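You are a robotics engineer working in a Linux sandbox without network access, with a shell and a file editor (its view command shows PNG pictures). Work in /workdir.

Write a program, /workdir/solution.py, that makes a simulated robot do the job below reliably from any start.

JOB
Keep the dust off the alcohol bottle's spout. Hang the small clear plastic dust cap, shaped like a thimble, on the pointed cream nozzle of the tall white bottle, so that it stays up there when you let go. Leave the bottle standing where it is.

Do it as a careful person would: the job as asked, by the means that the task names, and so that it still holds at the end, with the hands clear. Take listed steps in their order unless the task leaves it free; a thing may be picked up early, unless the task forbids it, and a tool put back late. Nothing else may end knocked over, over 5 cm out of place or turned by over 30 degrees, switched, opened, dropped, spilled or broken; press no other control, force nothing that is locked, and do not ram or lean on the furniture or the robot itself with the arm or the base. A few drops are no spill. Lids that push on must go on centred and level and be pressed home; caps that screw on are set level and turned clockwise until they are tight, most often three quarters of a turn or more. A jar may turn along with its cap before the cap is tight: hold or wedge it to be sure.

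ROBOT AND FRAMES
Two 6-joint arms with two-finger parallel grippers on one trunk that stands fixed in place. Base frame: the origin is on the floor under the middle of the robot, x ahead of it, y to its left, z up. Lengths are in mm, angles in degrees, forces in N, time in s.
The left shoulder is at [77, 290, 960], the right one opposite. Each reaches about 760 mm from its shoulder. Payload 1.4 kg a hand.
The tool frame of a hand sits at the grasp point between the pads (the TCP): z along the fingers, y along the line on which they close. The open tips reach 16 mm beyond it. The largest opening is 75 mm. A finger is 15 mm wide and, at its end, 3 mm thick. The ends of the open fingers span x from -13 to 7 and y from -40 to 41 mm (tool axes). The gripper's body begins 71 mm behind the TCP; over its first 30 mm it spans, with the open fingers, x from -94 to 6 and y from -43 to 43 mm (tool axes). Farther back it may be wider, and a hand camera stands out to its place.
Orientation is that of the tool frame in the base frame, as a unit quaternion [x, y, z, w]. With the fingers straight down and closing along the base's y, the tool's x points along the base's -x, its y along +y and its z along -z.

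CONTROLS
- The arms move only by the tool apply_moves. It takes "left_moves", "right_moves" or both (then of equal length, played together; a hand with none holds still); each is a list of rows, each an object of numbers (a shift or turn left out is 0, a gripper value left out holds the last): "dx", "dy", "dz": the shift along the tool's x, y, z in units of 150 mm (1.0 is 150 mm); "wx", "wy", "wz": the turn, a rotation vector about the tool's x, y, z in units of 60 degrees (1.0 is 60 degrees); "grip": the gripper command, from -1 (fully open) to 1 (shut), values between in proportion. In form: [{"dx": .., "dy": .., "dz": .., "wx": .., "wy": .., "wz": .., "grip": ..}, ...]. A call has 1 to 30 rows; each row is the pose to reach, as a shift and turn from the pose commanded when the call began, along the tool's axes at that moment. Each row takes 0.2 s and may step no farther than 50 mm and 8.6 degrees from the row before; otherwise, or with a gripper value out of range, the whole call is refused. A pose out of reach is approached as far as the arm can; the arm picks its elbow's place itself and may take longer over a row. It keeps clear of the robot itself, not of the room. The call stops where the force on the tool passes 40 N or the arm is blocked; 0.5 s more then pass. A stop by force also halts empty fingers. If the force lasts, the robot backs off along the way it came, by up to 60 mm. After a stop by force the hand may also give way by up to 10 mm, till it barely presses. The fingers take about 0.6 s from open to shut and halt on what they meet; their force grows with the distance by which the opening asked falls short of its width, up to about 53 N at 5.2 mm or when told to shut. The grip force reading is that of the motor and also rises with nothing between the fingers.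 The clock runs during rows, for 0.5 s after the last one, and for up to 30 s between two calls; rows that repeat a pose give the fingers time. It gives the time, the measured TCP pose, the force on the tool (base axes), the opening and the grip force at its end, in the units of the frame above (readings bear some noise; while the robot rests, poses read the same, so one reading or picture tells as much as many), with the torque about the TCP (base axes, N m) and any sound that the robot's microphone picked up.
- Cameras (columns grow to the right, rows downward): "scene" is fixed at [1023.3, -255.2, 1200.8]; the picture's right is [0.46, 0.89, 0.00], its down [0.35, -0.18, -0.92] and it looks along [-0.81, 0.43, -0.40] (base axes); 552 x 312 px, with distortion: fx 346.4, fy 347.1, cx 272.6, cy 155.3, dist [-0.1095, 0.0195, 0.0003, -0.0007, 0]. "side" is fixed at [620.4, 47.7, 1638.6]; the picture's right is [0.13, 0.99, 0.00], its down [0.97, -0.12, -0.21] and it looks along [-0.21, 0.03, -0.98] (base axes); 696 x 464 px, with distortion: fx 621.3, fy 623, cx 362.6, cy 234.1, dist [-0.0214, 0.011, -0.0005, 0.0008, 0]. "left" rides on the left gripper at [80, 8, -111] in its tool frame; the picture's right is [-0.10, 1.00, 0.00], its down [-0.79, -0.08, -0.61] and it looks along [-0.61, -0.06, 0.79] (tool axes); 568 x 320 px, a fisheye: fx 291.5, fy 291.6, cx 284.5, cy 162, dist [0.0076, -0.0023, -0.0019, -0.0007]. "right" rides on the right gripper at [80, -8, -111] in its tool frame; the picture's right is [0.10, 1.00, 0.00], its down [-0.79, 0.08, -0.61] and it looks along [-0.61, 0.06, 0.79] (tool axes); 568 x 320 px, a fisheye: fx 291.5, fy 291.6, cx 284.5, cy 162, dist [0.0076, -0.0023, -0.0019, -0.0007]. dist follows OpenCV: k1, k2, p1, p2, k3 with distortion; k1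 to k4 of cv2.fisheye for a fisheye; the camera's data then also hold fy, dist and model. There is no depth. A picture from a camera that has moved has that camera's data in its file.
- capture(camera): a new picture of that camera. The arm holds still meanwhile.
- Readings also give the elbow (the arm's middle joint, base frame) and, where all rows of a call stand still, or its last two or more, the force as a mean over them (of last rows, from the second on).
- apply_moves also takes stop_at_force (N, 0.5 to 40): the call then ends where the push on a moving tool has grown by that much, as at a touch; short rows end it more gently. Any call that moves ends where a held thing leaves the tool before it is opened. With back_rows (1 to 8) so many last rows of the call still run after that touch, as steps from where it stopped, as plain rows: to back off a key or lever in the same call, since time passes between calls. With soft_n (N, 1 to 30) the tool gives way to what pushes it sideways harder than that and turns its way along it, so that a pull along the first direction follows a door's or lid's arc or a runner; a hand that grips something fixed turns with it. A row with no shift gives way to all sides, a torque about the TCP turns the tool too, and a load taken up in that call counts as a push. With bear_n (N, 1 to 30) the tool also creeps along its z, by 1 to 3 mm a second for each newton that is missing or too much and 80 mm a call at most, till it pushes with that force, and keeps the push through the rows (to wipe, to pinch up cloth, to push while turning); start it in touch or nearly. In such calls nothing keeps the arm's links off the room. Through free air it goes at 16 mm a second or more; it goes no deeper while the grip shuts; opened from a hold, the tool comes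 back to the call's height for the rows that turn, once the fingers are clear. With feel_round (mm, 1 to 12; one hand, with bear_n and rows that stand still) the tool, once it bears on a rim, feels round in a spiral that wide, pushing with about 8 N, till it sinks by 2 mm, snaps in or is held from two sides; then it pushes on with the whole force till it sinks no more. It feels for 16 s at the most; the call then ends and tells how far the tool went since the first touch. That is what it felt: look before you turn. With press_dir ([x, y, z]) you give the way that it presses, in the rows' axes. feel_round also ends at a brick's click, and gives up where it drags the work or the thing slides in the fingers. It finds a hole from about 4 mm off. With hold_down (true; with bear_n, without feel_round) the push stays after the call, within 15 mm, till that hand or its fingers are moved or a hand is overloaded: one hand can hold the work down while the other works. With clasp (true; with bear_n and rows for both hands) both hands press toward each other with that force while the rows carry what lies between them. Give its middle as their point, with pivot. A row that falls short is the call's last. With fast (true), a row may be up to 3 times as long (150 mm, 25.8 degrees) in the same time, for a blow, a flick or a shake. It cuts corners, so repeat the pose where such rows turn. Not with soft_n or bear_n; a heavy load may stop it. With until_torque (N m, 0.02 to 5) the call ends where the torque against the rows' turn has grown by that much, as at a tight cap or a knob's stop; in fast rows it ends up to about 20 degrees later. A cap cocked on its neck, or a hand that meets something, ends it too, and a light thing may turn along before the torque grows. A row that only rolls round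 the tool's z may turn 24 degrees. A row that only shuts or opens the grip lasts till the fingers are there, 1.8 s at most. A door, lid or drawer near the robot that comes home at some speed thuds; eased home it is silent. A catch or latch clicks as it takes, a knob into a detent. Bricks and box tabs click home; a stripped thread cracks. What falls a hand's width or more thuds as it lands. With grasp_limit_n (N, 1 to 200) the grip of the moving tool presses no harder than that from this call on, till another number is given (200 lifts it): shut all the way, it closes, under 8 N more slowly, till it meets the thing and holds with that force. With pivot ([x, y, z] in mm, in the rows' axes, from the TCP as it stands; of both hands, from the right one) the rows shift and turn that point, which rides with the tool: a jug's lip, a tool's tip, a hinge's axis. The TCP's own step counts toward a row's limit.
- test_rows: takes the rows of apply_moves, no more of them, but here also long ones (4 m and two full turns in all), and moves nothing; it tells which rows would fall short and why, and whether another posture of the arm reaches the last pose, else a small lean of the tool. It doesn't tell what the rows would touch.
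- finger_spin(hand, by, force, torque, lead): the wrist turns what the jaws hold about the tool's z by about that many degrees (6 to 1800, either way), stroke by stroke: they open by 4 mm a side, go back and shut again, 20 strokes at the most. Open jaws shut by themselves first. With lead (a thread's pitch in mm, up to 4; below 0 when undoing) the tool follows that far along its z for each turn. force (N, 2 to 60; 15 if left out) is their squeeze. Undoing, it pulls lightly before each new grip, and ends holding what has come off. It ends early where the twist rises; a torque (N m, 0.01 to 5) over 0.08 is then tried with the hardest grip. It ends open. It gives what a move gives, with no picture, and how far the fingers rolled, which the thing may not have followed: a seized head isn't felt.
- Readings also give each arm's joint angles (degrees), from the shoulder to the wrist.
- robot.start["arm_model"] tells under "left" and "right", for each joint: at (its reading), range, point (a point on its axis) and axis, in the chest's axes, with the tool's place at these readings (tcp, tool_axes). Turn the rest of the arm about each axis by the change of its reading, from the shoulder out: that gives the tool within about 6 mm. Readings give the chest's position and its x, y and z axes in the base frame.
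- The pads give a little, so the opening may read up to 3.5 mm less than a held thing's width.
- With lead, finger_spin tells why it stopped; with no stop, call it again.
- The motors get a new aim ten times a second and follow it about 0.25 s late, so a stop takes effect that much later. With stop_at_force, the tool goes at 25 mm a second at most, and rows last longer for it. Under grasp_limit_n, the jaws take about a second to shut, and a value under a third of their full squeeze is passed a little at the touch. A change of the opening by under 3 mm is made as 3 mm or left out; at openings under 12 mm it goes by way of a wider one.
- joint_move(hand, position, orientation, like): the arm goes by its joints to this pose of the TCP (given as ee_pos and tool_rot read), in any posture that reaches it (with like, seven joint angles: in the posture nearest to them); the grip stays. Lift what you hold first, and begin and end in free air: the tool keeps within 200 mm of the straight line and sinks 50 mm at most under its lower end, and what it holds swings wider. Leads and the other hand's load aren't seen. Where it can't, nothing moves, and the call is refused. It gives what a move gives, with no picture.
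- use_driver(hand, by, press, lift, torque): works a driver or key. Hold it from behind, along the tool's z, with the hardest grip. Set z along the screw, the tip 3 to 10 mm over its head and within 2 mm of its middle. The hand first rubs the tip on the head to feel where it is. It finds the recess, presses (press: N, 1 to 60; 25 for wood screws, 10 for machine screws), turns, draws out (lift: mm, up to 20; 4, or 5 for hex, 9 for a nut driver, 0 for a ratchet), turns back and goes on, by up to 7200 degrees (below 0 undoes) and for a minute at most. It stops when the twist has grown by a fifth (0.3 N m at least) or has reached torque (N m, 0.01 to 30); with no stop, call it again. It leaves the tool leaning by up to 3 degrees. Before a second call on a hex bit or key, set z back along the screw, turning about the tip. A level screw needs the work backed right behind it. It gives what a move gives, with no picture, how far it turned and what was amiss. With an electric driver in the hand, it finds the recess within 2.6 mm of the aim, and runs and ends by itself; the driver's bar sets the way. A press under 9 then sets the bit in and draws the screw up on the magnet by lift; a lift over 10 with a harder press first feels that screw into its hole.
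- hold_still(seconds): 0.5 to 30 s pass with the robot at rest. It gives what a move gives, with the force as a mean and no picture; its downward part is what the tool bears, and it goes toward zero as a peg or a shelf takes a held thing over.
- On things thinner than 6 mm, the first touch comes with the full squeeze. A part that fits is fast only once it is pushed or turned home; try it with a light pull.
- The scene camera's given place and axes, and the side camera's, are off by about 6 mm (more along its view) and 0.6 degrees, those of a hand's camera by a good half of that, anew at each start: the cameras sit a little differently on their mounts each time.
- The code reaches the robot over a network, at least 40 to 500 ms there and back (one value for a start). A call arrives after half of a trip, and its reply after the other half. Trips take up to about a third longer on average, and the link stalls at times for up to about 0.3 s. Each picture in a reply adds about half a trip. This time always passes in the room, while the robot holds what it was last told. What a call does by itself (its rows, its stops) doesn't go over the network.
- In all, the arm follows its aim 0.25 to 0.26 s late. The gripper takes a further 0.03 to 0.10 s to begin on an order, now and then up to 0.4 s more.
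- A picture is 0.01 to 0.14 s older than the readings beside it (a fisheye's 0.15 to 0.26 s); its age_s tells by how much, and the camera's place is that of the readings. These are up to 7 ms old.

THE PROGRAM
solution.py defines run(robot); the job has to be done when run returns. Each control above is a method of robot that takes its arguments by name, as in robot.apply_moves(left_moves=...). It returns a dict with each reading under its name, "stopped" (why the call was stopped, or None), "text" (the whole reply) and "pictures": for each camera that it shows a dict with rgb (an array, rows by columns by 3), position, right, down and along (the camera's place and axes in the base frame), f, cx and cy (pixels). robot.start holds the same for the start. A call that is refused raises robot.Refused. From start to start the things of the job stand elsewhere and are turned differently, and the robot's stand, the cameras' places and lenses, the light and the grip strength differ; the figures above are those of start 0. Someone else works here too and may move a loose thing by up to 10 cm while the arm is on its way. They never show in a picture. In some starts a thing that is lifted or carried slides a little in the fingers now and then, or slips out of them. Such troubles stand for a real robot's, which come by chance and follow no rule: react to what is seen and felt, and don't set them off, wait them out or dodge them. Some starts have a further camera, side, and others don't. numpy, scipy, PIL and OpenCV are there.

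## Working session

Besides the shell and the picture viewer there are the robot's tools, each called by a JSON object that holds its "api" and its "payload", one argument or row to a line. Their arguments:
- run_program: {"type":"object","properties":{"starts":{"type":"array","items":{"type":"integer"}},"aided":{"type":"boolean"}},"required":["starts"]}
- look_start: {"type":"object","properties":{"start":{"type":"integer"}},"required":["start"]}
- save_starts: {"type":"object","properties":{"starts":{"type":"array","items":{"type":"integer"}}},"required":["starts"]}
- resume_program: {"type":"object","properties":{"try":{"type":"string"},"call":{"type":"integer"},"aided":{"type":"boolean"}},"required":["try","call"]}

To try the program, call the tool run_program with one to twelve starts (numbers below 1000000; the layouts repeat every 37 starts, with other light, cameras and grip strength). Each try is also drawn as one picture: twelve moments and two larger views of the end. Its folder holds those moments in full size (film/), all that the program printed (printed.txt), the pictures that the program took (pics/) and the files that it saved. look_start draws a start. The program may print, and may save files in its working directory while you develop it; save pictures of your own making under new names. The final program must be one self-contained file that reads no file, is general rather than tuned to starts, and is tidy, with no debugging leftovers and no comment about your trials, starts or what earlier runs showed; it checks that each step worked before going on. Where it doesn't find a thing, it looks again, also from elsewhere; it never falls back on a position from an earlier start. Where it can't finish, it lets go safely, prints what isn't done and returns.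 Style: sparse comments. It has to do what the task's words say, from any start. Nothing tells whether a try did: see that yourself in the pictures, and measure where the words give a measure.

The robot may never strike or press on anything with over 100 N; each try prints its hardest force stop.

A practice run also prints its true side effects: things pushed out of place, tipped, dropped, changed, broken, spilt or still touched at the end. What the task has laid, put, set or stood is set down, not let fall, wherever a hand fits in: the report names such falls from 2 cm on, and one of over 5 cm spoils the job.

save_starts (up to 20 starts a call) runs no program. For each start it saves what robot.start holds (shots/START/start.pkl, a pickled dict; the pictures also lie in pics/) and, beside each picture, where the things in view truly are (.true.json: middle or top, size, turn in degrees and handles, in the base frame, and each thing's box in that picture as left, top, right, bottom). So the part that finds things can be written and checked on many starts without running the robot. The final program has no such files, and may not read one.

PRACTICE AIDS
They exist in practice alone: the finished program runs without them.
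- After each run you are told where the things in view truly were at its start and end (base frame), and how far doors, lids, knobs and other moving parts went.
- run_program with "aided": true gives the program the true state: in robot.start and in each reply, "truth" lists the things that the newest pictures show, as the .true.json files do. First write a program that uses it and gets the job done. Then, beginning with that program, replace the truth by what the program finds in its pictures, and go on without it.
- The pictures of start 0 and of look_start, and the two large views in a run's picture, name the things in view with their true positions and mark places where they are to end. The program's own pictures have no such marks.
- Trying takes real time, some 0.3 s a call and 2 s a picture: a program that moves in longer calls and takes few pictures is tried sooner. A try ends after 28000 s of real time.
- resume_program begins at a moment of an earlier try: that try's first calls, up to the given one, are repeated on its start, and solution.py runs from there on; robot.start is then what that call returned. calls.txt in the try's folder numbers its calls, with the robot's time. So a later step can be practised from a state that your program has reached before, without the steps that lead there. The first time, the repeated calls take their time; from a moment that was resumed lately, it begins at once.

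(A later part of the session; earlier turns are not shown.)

{"api": "run_program", "payload": {
  "starts": [345679,600011,123457,287651,401111,200003,33391,678913],
  "aided": true
}}

```text
start 345679: the program ran to its end; ended at 233 s after 110 calls; force stops 1, the hardest at 40 N; side effects: none; picture: runs/027_start345679/film.png
truly, at the start (base frame, mm): clear dust cap middle [537.0, -70.0, 761.0], turned -90.0 degrees; alcohol bottle cap middle [561.0, 116.0, 868.0], turned -15.0 degrees; stencil case middle [462.0, 200.0, 754.0], turned -90.0 degrees; plastic pry pick middle [495.0, 200.0, 753.0], turned -90.0 degrees; grey screwdriver middle [478.0, 293.0, 761.0], turned 125.0 degrees; flux syringe cap middle [479.0, 260.0, 762.0], turned 118.0 degrees; alcohol bottle middle [561.0, 116.0, 806.0], turned -15.0 degrees; earpiece speaker middle [504.0, 248.0, 754.0], turned -89.0 degrees; flux syringe middle [512.0, 278.0, 762.0], turned 118.0 degrees; phone battery middle [567.0, 220.0, 760.0], turned -91.0 degrees; used wick piece middle [501.0, 336.0, 753.0], turned -90.0 degrees; opened phone middle [579.0, 218.0, 757.0], turned -91.0 degrees; toothbrush middle [475.0, 367.0, 758.0], turned 129.0 degrees
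truly, at the end (base frame, mm): clear dust cap middle [561.0, 116.0, 879.0], turned 177.0 degrees; alcohol bottle cap middle [561.0, 116.0, 868.0], turned -14.0 degrees; toothbrush middle [475.0, 367.0, 758.0], turned 129.0 degrees; grey screwdriver middle [478.0, 293.0, 761.0], turned 125.0 degrees; flux syringe cap middle [479.0, 260.0, 762.0], turned 118.0 degrees; soldering iron middle [421.0, 555.0, 764.0], turned 180.0 degrees; used wick piece middle [501.0, 336.0, 753.0], turned -90.0 degrees; flux syringe middle [512.0, 278.0, 762.0], turned 118.0 degrees; zoom knob middle [472.0, 677.0, 997.0], turned to 0.0 degrees (shut 0.0, open 270.0); phone main board middle [495.0, 512.0, 773.0], turned -64.0 degrees; stencil case middle [462.0, 200.0, 754.0], turned -90.0 degrees; earpiece speaker middle [504.0, 248.0, 754.0], turned -89.0 degrees; crumpled tissue middle [550.0, 390.0, 760.0]; board holder middle [510.0, 523.0, 769.0], turned -64.0 degrees; steel spatula middle [558.0, 357.0, 755.0], turned 128.0 degrees; holder jaw middle [521.0, 529.0, 771.0], slid to -0.1 (shut -3.0, open 8.0)
truly, parts that move: ring light thumbscrew turns from 0 (shut) to 360 (open) degrees: -0 at the start, -0 to -0 on the way, -0 at the end; zoom knob turns from 0 (shut) to 270 (open) degrees: 0 at the start, 0 to 0 on the way, 0 at the end; plate temperature dial turns from 0 (shut) to 270 (open) degrees: 0 at the start, 0 to 0 on the way, 0 at the end; holder jaw slides from -3 (shut) to 8 (open) mm: -0.1 at the start, -0.1 to -0.1 on the way, -0.1 at the end; preheating plate switch turns from 0 (shut) to 44 (open) degrees: -0 at the start, -0 to -0 on the way, -0 at the end; tweezers arm turns from 0 (shut) to 3 (open) degrees: -0 at the start, -0 to -0 on the way, -0 at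 the end
Setback: the right hand stopped: stopped in row 10 (right hand): the force on the tool passed its limit at 40 N (the readings are from after the stop); the commanded pose is now the measured one.
Setback: lost sight of the nozzle.
Setback: lost sight of the nozzle.
Setback: lost sight of the nozzle.
The cap hangs on the nozzle.

start 600011: the program ran to its end; ended at 397 s after 142 calls; force stops 0; side effects: none; picture: runs/027_start600011/film.png
truly, at the start (base frame, mm): clear dust cap middle [587.0, -120.0, 761.0], turned -90.0 degrees; alcohol bottle cap middle [656.0, 68.0, 868.0], turned 132.0 degrees; stencil case middle [512.0, 150.0, 754.0], turned -90.0 degrees; grey screwdriver middle [529.0, 243.0, 761.0], turned 125.0 degrees; plastic pry pick middle [545.0, 150.0, 753.0], turned -90.0 degrees; earpiece speaker middle [554.0, 198.0, 754.0], turned -89.0 degrees; flux syringe middle [562.0, 228.0, 762.0], turned 118.0 degrees; toothbrush middle [525.0, 317.0, 758.0], turned 129.0 degrees; used wick piece middle [551.0, 286.0, 753.0], turned -90.0 degrees; phone battery middle [617.0, 170.0, 760.0], turned -91.0 degrees; alcohol bottle middle [656.0, 68.0, 806.0], turned 132.0 degrees
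truly, at the end (base frame, mm): clear dust cap middle [656.0, 67.0, 879.0], turned -158.0 degrees; alcohol bottle cap middle [656.0, 68.0, 868.0], turned 132.0 degrees; soldering iron middle [471.0, 505.0, 764.0], turned 180.0 degrees; toothbrush middle [525.0, 317.0, 758.0], turned 129.0 degrees; grey screwdriver middle [529.0, 243.0, 761.0], turned 125.0 degrees; phone main board middle [545.0, 462.0, 773.0], turned -64.0 degrees; used wick piece middle [551.0, 286.0, 753.0], turned -90.0 degrees; flux syringe cap middle [529.0, 210.0, 762.0], turned 118.0 degrees; board holder middle [560.0, 473.0, 769.0], turned -64.0 degrees; solder wick spool middle [511.0, 555.0, 764.0], turned -90.0 degrees; holder jaw middle [572.0, 479.0, 771.0], slid to -0.1 (shut -3.0, open 8.0); soldering iron cord middle [491.0, 395.0, 687.0]; flux syringe middle [562.0, 228.0, 762.0], turned 118.0 degrees; crumpled tissue middle [600.0, 340.0, 760.0]; stencil case middle [512.0, 150.0, 754.0], turned -90.0 degrees; earpiece speaker middle [554.0, 198.0, 754.0], turned -89.0 degrees
truly, parts that move: ring light thumbscrew turns from 0 (shut) to 360 (open) degrees: -0 at the start, -0 to -0 on the way, -0 at the end; zoom knob turns from 0 (shut) to 270 (open) degrees: 0 at the start, 0 to 0 on the way, 0 at the end; microscope head slides from -20 (shut) to 20 (open) mm: -0 at the start, -0 to -0 on the way, -0 at the end; holder jaw slides from -3 (shut) to 8 (open) mm: -0.1 at the start, -0.1 to -0.1 on the way, -0.1 at the end; copper wick root turns from -60 (shut) to 60 (open) degrees: 2.2 at the start, 2.2 to 2.2 on the way, 2.2 at the end; copper wick middle turns from -60 (shut) to 60 (open) degrees: 0.2 at the start, 0.2 to 0.2 on the way, 0.2 at the end; copper wick end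 turns from -60 (shut) to 60 (open) degrees: 0 at the start, 0 to 0 on the way, 0 at the end; plate temperature dial turns from 0 (shut) to 270 (open) degrees: 0 at the start, 0 to 0 on the way, 0 at the end
Setback: the cap is not where it was.
Setback: the cap is not where it was.
Setback: the cap is not where it was.
Setback: the cap is not where it was.
Setback: the cap is not where it was.
The cap hangs on the nozzle.

start 123457: the program ran to its end; ended at 148 s after 77 calls; force stops 0; side effects: none; picture: runs/027_start123457/film.png
truly, at the start (base frame, mm): clear dust cap middle [537.0, -70.0, 761.0], turned -90.0 degrees; alcohol bottle cap middle [561.0, 116.0, 868.0], turned -15.0 degrees; stencil case middle [462.0, 200.0, 754.0], turned -90.0 degrees; plastic pry pick middle [495.0, 200.0, 753.0], turned -90.0 degrees; grey screwdriver middle [479.0, 293.0, 761.0], turned 125.0 degrees; flux syringe cap middle [479.0, 260.0, 762.0], turned 118.0 degrees; alcohol bottle middle [561.0, 116.0, 806.0], turned -15.0 degrees; earpiece speaker middle [504.0, 248.0, 754.0], turned -89.0 degrees; flux syringe middle [512.0, 278.0, 762.0], turned 118.0 degrees; phone battery middle [567.0, 220.0, 760.0], turned -91.0 degrees; used wick piece middle [501.0, 336.0, 753.0], turned -90.0 degrees; opened phone middle [579.0, 218.0, 757.0], turned -91.0 degrees; toothbrush middle [475.0, 367.0, 758.0], turned 129.0 degrees
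truly, at the end (base frame, mm): clear dust cap middle [562.0, 116.0, 879.0], turned -164.0 degrees; alcohol bottle cap middle [561.0, 116.0, 868.0], turned -15.0 degrees; toothbrush middle [475.0, 367.0, 758.0], turned 129.0 degrees; grey screwdriver middle [479.0, 293.0, 761.0], turned 125.0 degrees; flux syringe cap middle [479.0, 260.0, 762.0], turned 118.0 degrees; soldering iron middle [421.0, 555.0, 764.0], turned 180.0 degrees; used wick piece middle [501.0, 336.0, 753.0], turned -90.0 degrees; flux syringe middle [512.0, 278.0, 762.0], turned 118.0 degrees; phone main board middle [495.0, 512.0, 773.0], turned -64.0 degrees; stencil case middle [462.0, 200.0, 754.0], turned -90.0 degrees; earpiece speaker middle [504.0, 248.0, 754.0], turned -89.0 degrees; crumpled tissue middle [550.0, 390.0, 760.0]; board holder middle [510.0, 523.0, 769.0], turned -64.0 degrees; steel spatula middle [558.0, 357.0, 755.0], turned 128.0 degrees; plastic pry pick middle [495.0, 200.0, 753.0], turned -90.0 degrees; soldering iron cord middle [441.0, 445.0, 687.0]
truly, parts that move: plate temperature dial turns from 0 (shut) to 270 (open) degrees: 0 at the start, 0 to 0 on the way, 0 at the end; preheating plate switch turns from 0 (shut) to 44 (open) degrees: -0 at the start, -0 to -0 on the way, -0 at the end; tweezers arm turns from 0 (shut) to 3 (open) degrees: -0 at the start, -0 to -0 on the way, -0 at the end; zoom knob turns from 0 (shut) to 270 (open) degrees: 0 at the start, 0 to 0 on the way, 0 at the end
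Setback: the right hand does not get to its place.
The cap hangs on the nozzle.

start 287651: the program ran to its end; ended at 129 s after 61 calls; force stops 0; side effects: none; picture: runs/027_start287651/film.png
truly, at the start (base frame, mm): clear dust cap middle [587.0, -70.0, 761.0], turned -90.0 degrees; alcohol bottle cap middle [583.0, 87.0, 868.0], turned 82.0 degrees; stencil case middle [512.0, 200.0, 754.0], turned -90.0 degrees; alcohol bottle middle [583.0, 87.0, 806.0], turned 82.0 degrees; grey screwdriver middle [529.0, 293.0, 761.0], turned 125.0 degrees; plastic pry pick middle [545.0, 200.0, 753.0], turned -90.0 degrees; flux syringe cap middle [529.0, 260.0, 762.0], turned 118.0 degrees; earpiece speaker middle [554.0, 248.0, 754.0], turned -89.0 degrees; flux syringe middle [562.0, 278.0, 762.0], turned 118.0 degrees
truly, at the end (base frame, mm): clear dust cap middle [583.0, 87.0, 879.0], turned -161.0 degrees; alcohol bottle cap middle [583.0, 87.0, 868.0], turned 82.0 degrees; grey screwdriver middle [529.0, 293.0, 761.0], turned 125.0 degrees; toothbrush middle [525.0, 367.0, 758.0], turned 129.0 degrees; soldering iron middle [471.0, 555.0, 764.0], turned 180.0 degrees; flux syringe cap middle [529.0, 260.0, 762.0], turned 118.0 degrees; used wick piece middle [551.0, 336.0, 753.0], turned -90.0 degrees; ring light thumbscrew middle [539.0, 657.0, 971.0], turned to -0.0 degrees (shut 0.0, open 360.0); zoom knob middle [522.0, 677.0, 997.0], turned to 0.0 degrees (shut 0.0, open 270.0); stencil case middle [512.0, 200.0, 754.0], turned -90.0 degrees; phone main board middle [545.0, 512.0, 773.0], turned -64.0 degrees; flux syringe middle [562.0, 278.0, 762.0], turned 118.0 degrees; earpiece speaker middle [554.0, 248.0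, 754.0], turned -89.0 degrees; board holder middle [560.0, 523.0, 769.0], turned -64.0 degrees; soldering iron cord middle [491.0, 445.0, 687.0]; crumpled tissue middle [600.0, 390.0, 760.0]
truly, parts that move: ring light thumbscrew turns from 0 (shut) to 360 (open) degrees: -0 at the start, -0 to -0 on the way, -0 at the end; zoom knob turns from 0 (shut) to 270 (open) degrees: 0 at the start, 0 to 0 on the way, 0 at the end; plate temperature dial turns from 0 (shut) to 270 (open) degrees: 0 at the start, 0 to 0 on the way, 0 at the end; preheating plate switch turns from 0 (shut) to 44 (open) degrees: -0 at the start, -0 to -0 on the way, -0 at the end; tweezers arm turns from 0 (shut) to 3 (open) degrees: -0 at the start, -0 to -0 on the way, -0 at the end
The cap hangs on the nozzle.

start 401111: the program ran to its end; ended at 123 s after 59 calls; force stops 0; side effects: none; picture: runs/027_start401111/film.png
truly, at the start (base frame, mm): clear dust cap middle [537.0, -70.0, 761.0], turned -90.0 degrees; alcohol bottle cap middle [583.0, 97.0, 868.0], turned 59.0 degrees; stencil case middle [462.0, 200.0, 754.0], turned -90.0 degrees; plastic pry pick middle [495.0, 200.0, 753.0], turned -90.0 degrees; grey screwdriver middle [479.0, 293.0, 761.0], turned 125.0 degrees; flux syringe cap middle [479.0, 260.0, 762.0], turned 118.0 degrees; earpiece speaker middle [504.0, 248.0, 754.0], turned -89.0 degrees; alcohol bottle middle [583.0, 97.0, 806.0], turned 59.0 degrees; flux syringe middle [512.0, 278.0, 762.0], turned 118.0 degrees; phone battery middle [567.0, 220.0, 760.0], turned -91.0 degrees; opened phone middle [579.0, 218.0, 757.0], turned -91.0 degrees; toothbrush middle [475.0, 367.0, 758.0], turned 129.0 degrees; scrap shield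 middle [643.0, -253.0, 755.0], turned -120.0 degrees; steel dipping dish middle [655.0, -60.0, 764.0], turned -90.0 degrees; scrap tin middle [655.0, -260.0, 768.0], turned -90.0 degrees
truly, at the end (base frame, mm): clear dust cap middle [583.0, 97.0, 879.0], turned -150.0 degrees; alcohol bottle cap middle [583.0, 97.0, 868.0], turned 59.0 degrees; toothbrush middle [475.0, 367.0, 758.0], turned 129.0 degrees; grey screwdriver middle [479.0, 293.0, 761.0], turned 125.0 degrees; flux syringe cap middle [479.0, 260.0, 762.0], turned 118.0 degrees; used wick piece middle [501.0, 336.0, 753.0], turned -90.0 degrees; soldering iron middle [421.0, 555.0, 764.0], turned 180.0 degrees; flux syringe middle [512.0, 278.0, 762.0], turned 118.0 degrees; phone main board middle [495.0, 512.0, 773.0], turned -64.0 degrees; stencil case middle [462.0, 200.0, 754.0], turned -90.0 degrees; earpiece speaker middle [504.0, 248.0, 754.0], turned -89.0 degrees; zoom knob middle [472.0, 677.0, 997.0], turned to 0.0 degrees (shut 0.0, open 270.0); crumpled tissue middle [550.0, 390.0, 760.0]; board holder middle [510.0, 523.0, 769.0], turned -64.0 degrees; steel spatula middle [558.0, 357.0, 755.0], turned 128.0 degrees; plastic pry pick middle [495.0, 200.0, 753.0], turned -90.0 degrees
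truly, parts that move: ring light thumbscrew turns from 0 (shut) to 360 (open) degrees: -0 at the start, -0 to -0 on the way, -0 at the end; zoom knob turns from 0 (shut) to 270 (open) degrees: 0 at the start, 0 to 0 on the way, 0 at the end; plate temperature dial turns from 0 (shut) to 270 (open) degrees: 0 at the start, 0 to 0 on the way, 0 at the end; preheating plate switch turns from 0 (shut) to 44 (open) degrees: -0 at the start, -0 to -0 on the way, -0 at the end; tweezers arm turns from 0 (shut) to 3 (open) degrees: -0 at the start, -0 to -0 on the way, -0 at the end
The cap hangs on the nozzle.

start 200003: the program ran to its end; ended at 126 s after 62 calls; force stops 0; side effects: none; picture: runs/027_start200003/film.png
truly, at the start (base frame, mm): clear dust cap middle [537.0, -70.0, 761.0], turned -90.0 degrees; alcohol bottle cap middle [542.0, 109.0, 868.0], turned 53.0 degrees; stencil case middle [462.0, 200.0, 754.0], turned -90.0 degrees; grey screwdriver middle [478.0, 293.0, 761.0], turned 125.0 degrees; alcohol bottle middle [542.0, 109.0, 806.0], turned 53.0 degrees; flux syringe cap middle [479.0, 260.0, 762.0], turned 118.0 degrees; plastic pry pick middle [495.0, 200.0, 753.0], turned -90.0 degrees; earpiece speaker middle [504.0, 248.0, 754.0], turned -89.0 degrees; flux syringe middle [512.0, 278.0, 762.0], turned 118.0 degrees; phone battery middle [567.0, 220.0, 760.0], turned -91.0 degrees; toothbrush middle [475.0, 367.0, 758.0], turned 129.0 degrees; opened phone middle [579.0, 218.0, 757.0], turned -91.0 degrees; flex cable middle [583.0, 289.0, 755.0], turned -90.0 degrees; charging board middle [577.0, 314.0, 754.0], turned -90.0 degrees; steel spatula middle [558.0, 357.0, 755.0], turned 128.0 degrees; crumpled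 tissue middle [550.0, 390.0, 760.0]
truly, at the end (base frame, mm): clear dust cap middle [542.0, 109.0, 879.0], turned -167.0 degrees; alcohol bottle cap middle [542.0, 109.0, 868.0], turned 54.0 degrees; toothbrush middle [475.0, 367.0, 758.0], turned 129.0 degrees; grey screwdriver middle [478.0, 293.0, 761.0], turned 125.0 degrees; flux syringe cap middle [479.0, 260.0, 762.0], turned 118.0 degrees; used wick piece middle [501.0, 336.0, 753.0], turned -90.0 degrees; soldering iron middle [421.0, 555.0, 764.0], turned 180.0 degrees; flux syringe middle [512.0, 278.0, 762.0], turned 118.0 degrees; ring light thumbscrew middle [488.0, 657.0, 971.0], turned to -0.0 degrees (shut 0.0, open 360.0); phone main board middle [495.0, 512.0, 773.0], turned -64.0 degrees; stencil case middle [462.0, 200.0, 754.0], turned -90.0 degrees; earpiece speaker middle [504.0, 248.0, 754.0], turned -89.0 degrees; crumpled tissue middle [550.0, 390.0, 760.0]; board holder middle [510.0, 523.0, 769.0], turned -64.0 degrees; steel spatula middle [558.0, 357.0, 755.0], turned 128.0 degrees; plastic pry pick middle [495.0, 200.0, 753.0], turned -90.0 degrees
truly, parts that move: ring light thumbscrew turns from 0 (shut) to 360 (open) degrees: -0 at the start, -0 to -0 on the way, -0 at the end; holder jaw slides from -3 (shut) to 8 (open) mm: -0.1 at the start, -0.1 to -0.1 on the way, -0.1 at the end; plate temperature dial turns from 0 (shut) to 270 (open) degrees: 0 at the start, 0 to 0 on the way, 0 at the end; preheating plate switch turns from 0 (shut) to 44 (open) degrees: -0 at the start, -0 to -0 on the way, -0 at the end; tweezers arm turns from 0 (shut) to 3 (open) degrees: -0 at the start, -0 to -0 on the way, -0 at the end; zoom knob turns from 0 (shut) to 270 (open) degrees: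 0 at the start, 0 to 0 on the way, 0 at the end
The cap hangs on the nozzle.

start 33391: the program ran to its end; ended at 134 s after 62 calls; force stops 0; side effects: none; picture: runs/027_start33391/film.png
truly, at the start (base frame, mm): clear dust cap middle [587.0, -70.0, 761.0], turned -90.0 degrees; alcohol bottle cap middle [516.0, 77.0, 868.0], turned 119.0 degrees; alcohol bottle middle [516.0, 77.0, 806.0], turned 119.0 degrees; stencil case middle [512.0, 200.0, 754.0], turned -90.0 degrees; grey screwdriver middle [529.0, 293.0, 761.0], turned 125.0 degrees; plastic pry pick middle [545.0, 200.0, 753.0], turned -90.0 degrees; earpiece speaker middle [554.0, 248.0, 754.0], turned -89.0 degrees; flux syringe middle [562.0, 278.0, 762.0], turned 118.0 degrees; toothbrush middle [525.0, 367.0, 758.0], turned 129.0 degrees; phone battery middle [617.0, 220.0, 760.0], turned -91.0 degrees; opened phone middle [629.0, 218.0, 757.0], turned -91.0 degrees; flex cable middle [633.0, 289.0, 755.0], turned -90.0 degrees; steel spatula middle [608.0, 357.0, 755.0], turned 128.0 degrees; charging board middle [627.0, 314.0, 754.0], turned -90.0 degrees
truly, at the end (base frame, mm): clear dust cap middle [517.0, 77.0, 879.0], turned -163.0 degrees; alcohol bottle cap middle [516.0, 77.0, 868.0], turned 119.0 degrees; grey screwdriver middle [529.0, 293.0, 761.0], turned 125.0 degrees; toothbrush middle [525.0, 367.0, 758.0], turned 129.0 degrees; soldering iron middle [471.0, 555.0, 764.0], turned 180.0 degrees; flux syringe cap middle [529.0, 260.0, 762.0], turned 118.0 degrees; used wick piece middle [551.0, 336.0, 753.0], turned -90.0 degrees; stencil case middle [512.0, 200.0, 754.0], turned -90.0 degrees; ring light thumbscrew middle [539.0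, 657.0, 971.0], turned to -0.0 degrees (shut 0.0, open 360.0); flux syringe middle [562.0, 278.0, 762.0], turned 118.0 degrees; zoom knob middle [522.0, 677.0, 997.0], turned to 0.0 degrees (shut 0.0, open 270.0); phone main board middle [545.0, 512.0, 773.0], turned -64.0 degrees; earpiece speaker middle [554.0, 248.0, 754.0], turned -89.0 degrees; board holder middle [560.0, 523.0, 769.0], turned -64.0 degrees; soldering iron cord middle [491.0, 445.0, 687.0]; plastic pry pick middle [545.0, 200.0, 753.0], turned -90.0 degrees
truly, parts that move: ring light thumbscrew turns from 0 (shut) to 360 (open) degrees: -0 at the start, -0 to -0 on the way, -0 at the end; zoom knob turns from 0 (shut) to 270 (open) degrees: 0 at the start, 0 to 0 on the way, 0 at the end; plate temperature dial turns from 0 (shut) to 270 (open) degrees: 0 at the start, 0 to 0 on the way, 0 at the end; preheating plate switch turns from 0 (shut) to 44 (open) degrees: -0 at the start, -0 to -0 on the way, -0 at the end
The cap hangs on the nozzle.

start 678913: the program ran to its end; ended at 135 s after 58 calls; force stops 0; side effects: none; picture: runs/027_start678913/film.png
truly, at the start (base frame, mm): clear dust cap middle [587.0, -20.0, 761.0], turned -90.0 degrees; alcohol bottle cap middle [538.0, 156.0, 868.0], turned -86.0 degrees; alcohol bottle middle [538.0, 156.0, 806.0], turned -86.0 degrees; stencil case middle [512.0, 250.0, 754.0], turned -90.0 degrees; grey screwdriver middle [528.0, 343.0, 761.0], turned 125.0 degrees; flux syringe cap middle [529.0, 310.0, 762.0], turned 118.0 degrees; plastic pry pick middle [545.0, 250.0, 753.0], turned -90.0 degrees; earpiece speaker middle [554.0, 298.0, 754.0], turned -89.0 degrees; flux syringe middle [562.0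, 328.0, 762.0], turned 118.0 degrees; toothbrush middle [525.0, 417.0, 758.0], turned 129.0 degrees; phone battery middle [617.0, 270.0, 760.0], turned -91.0 degrees; opened phone middle [629.0, 268.0, 757.0], turned -91.0 degrees; flex cable middle [633.0, 339.0, 755.0], turned -90.0 degrees; steel spatula middle [608.0, 407.0, 755.0], turned 128.0 degrees; charging board middle [627.0, 364.0, 754.0], turned -90.0 degrees; crumpled tissue middle [600.0, 440.0, 760.0]
truly, at the end (base frame, mm): clear dust cap middle [538.0, 156.0, 879.0], turned -157.0 degrees; alcohol bottle cap middle [538.0, 156.0, 868.0], turned -86.0 degrees; grey screwdriver middle [528.0, 343.0, 761.0], turned 125.0 degrees; toothbrush middle [525.0, 417.0, 758.0], turned 129.0 degrees; flux syringe cap middle [529.0, 310.0, 762.0], turned 118.0 degrees; stencil case middle [512.0, 250.0, 754.0], turned -90.0 degrees; solder offcut middle [534.0, 454.0, 753.0], turned -90.0 degrees; used wick piece middle [551.0, 386.0, 753.0], turned -90.0 degrees; flux syringe middle [562.0, 328.0, 762.0], turned 118.0 degrees; earpiece speaker middle [554.0, 298.0, 754.0], turned -89.0 degrees; plastic pry pick middle [545.0, 250.0, 753.0], turned -90.0 degrees; soldering iron middle [471.0, 605.0, 764.0], turned 180.0 degrees; alcohol bottle middle [538.0, 156.0, 806.0], turned -86.0 degrees; phone main board middle [545.0, 562.0, 773.0], turned -64.0 degrees; crumpled tissue middle [600.0, 440.0, 760.0]; steel spatula middle [608.0, 407.0, 755.0], turned 128.0 degrees
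truly, parts that move: ring light thumbscrew turns from 0 (shut) to 360 (open) degrees: -0 at the start, -0 to -0 on the way, -0 at the end; plate temperature dial turns from 0 (shut) to 270 (open) degrees: 0 at the start, 0 to 0 on the way, 0 at the end; preheating plate switch turns from 0 (shut) to 44 (open) degrees: -0 at the start, -0 to -0 on the way, -0 at the end
The cap hangs on the nozzle.
```

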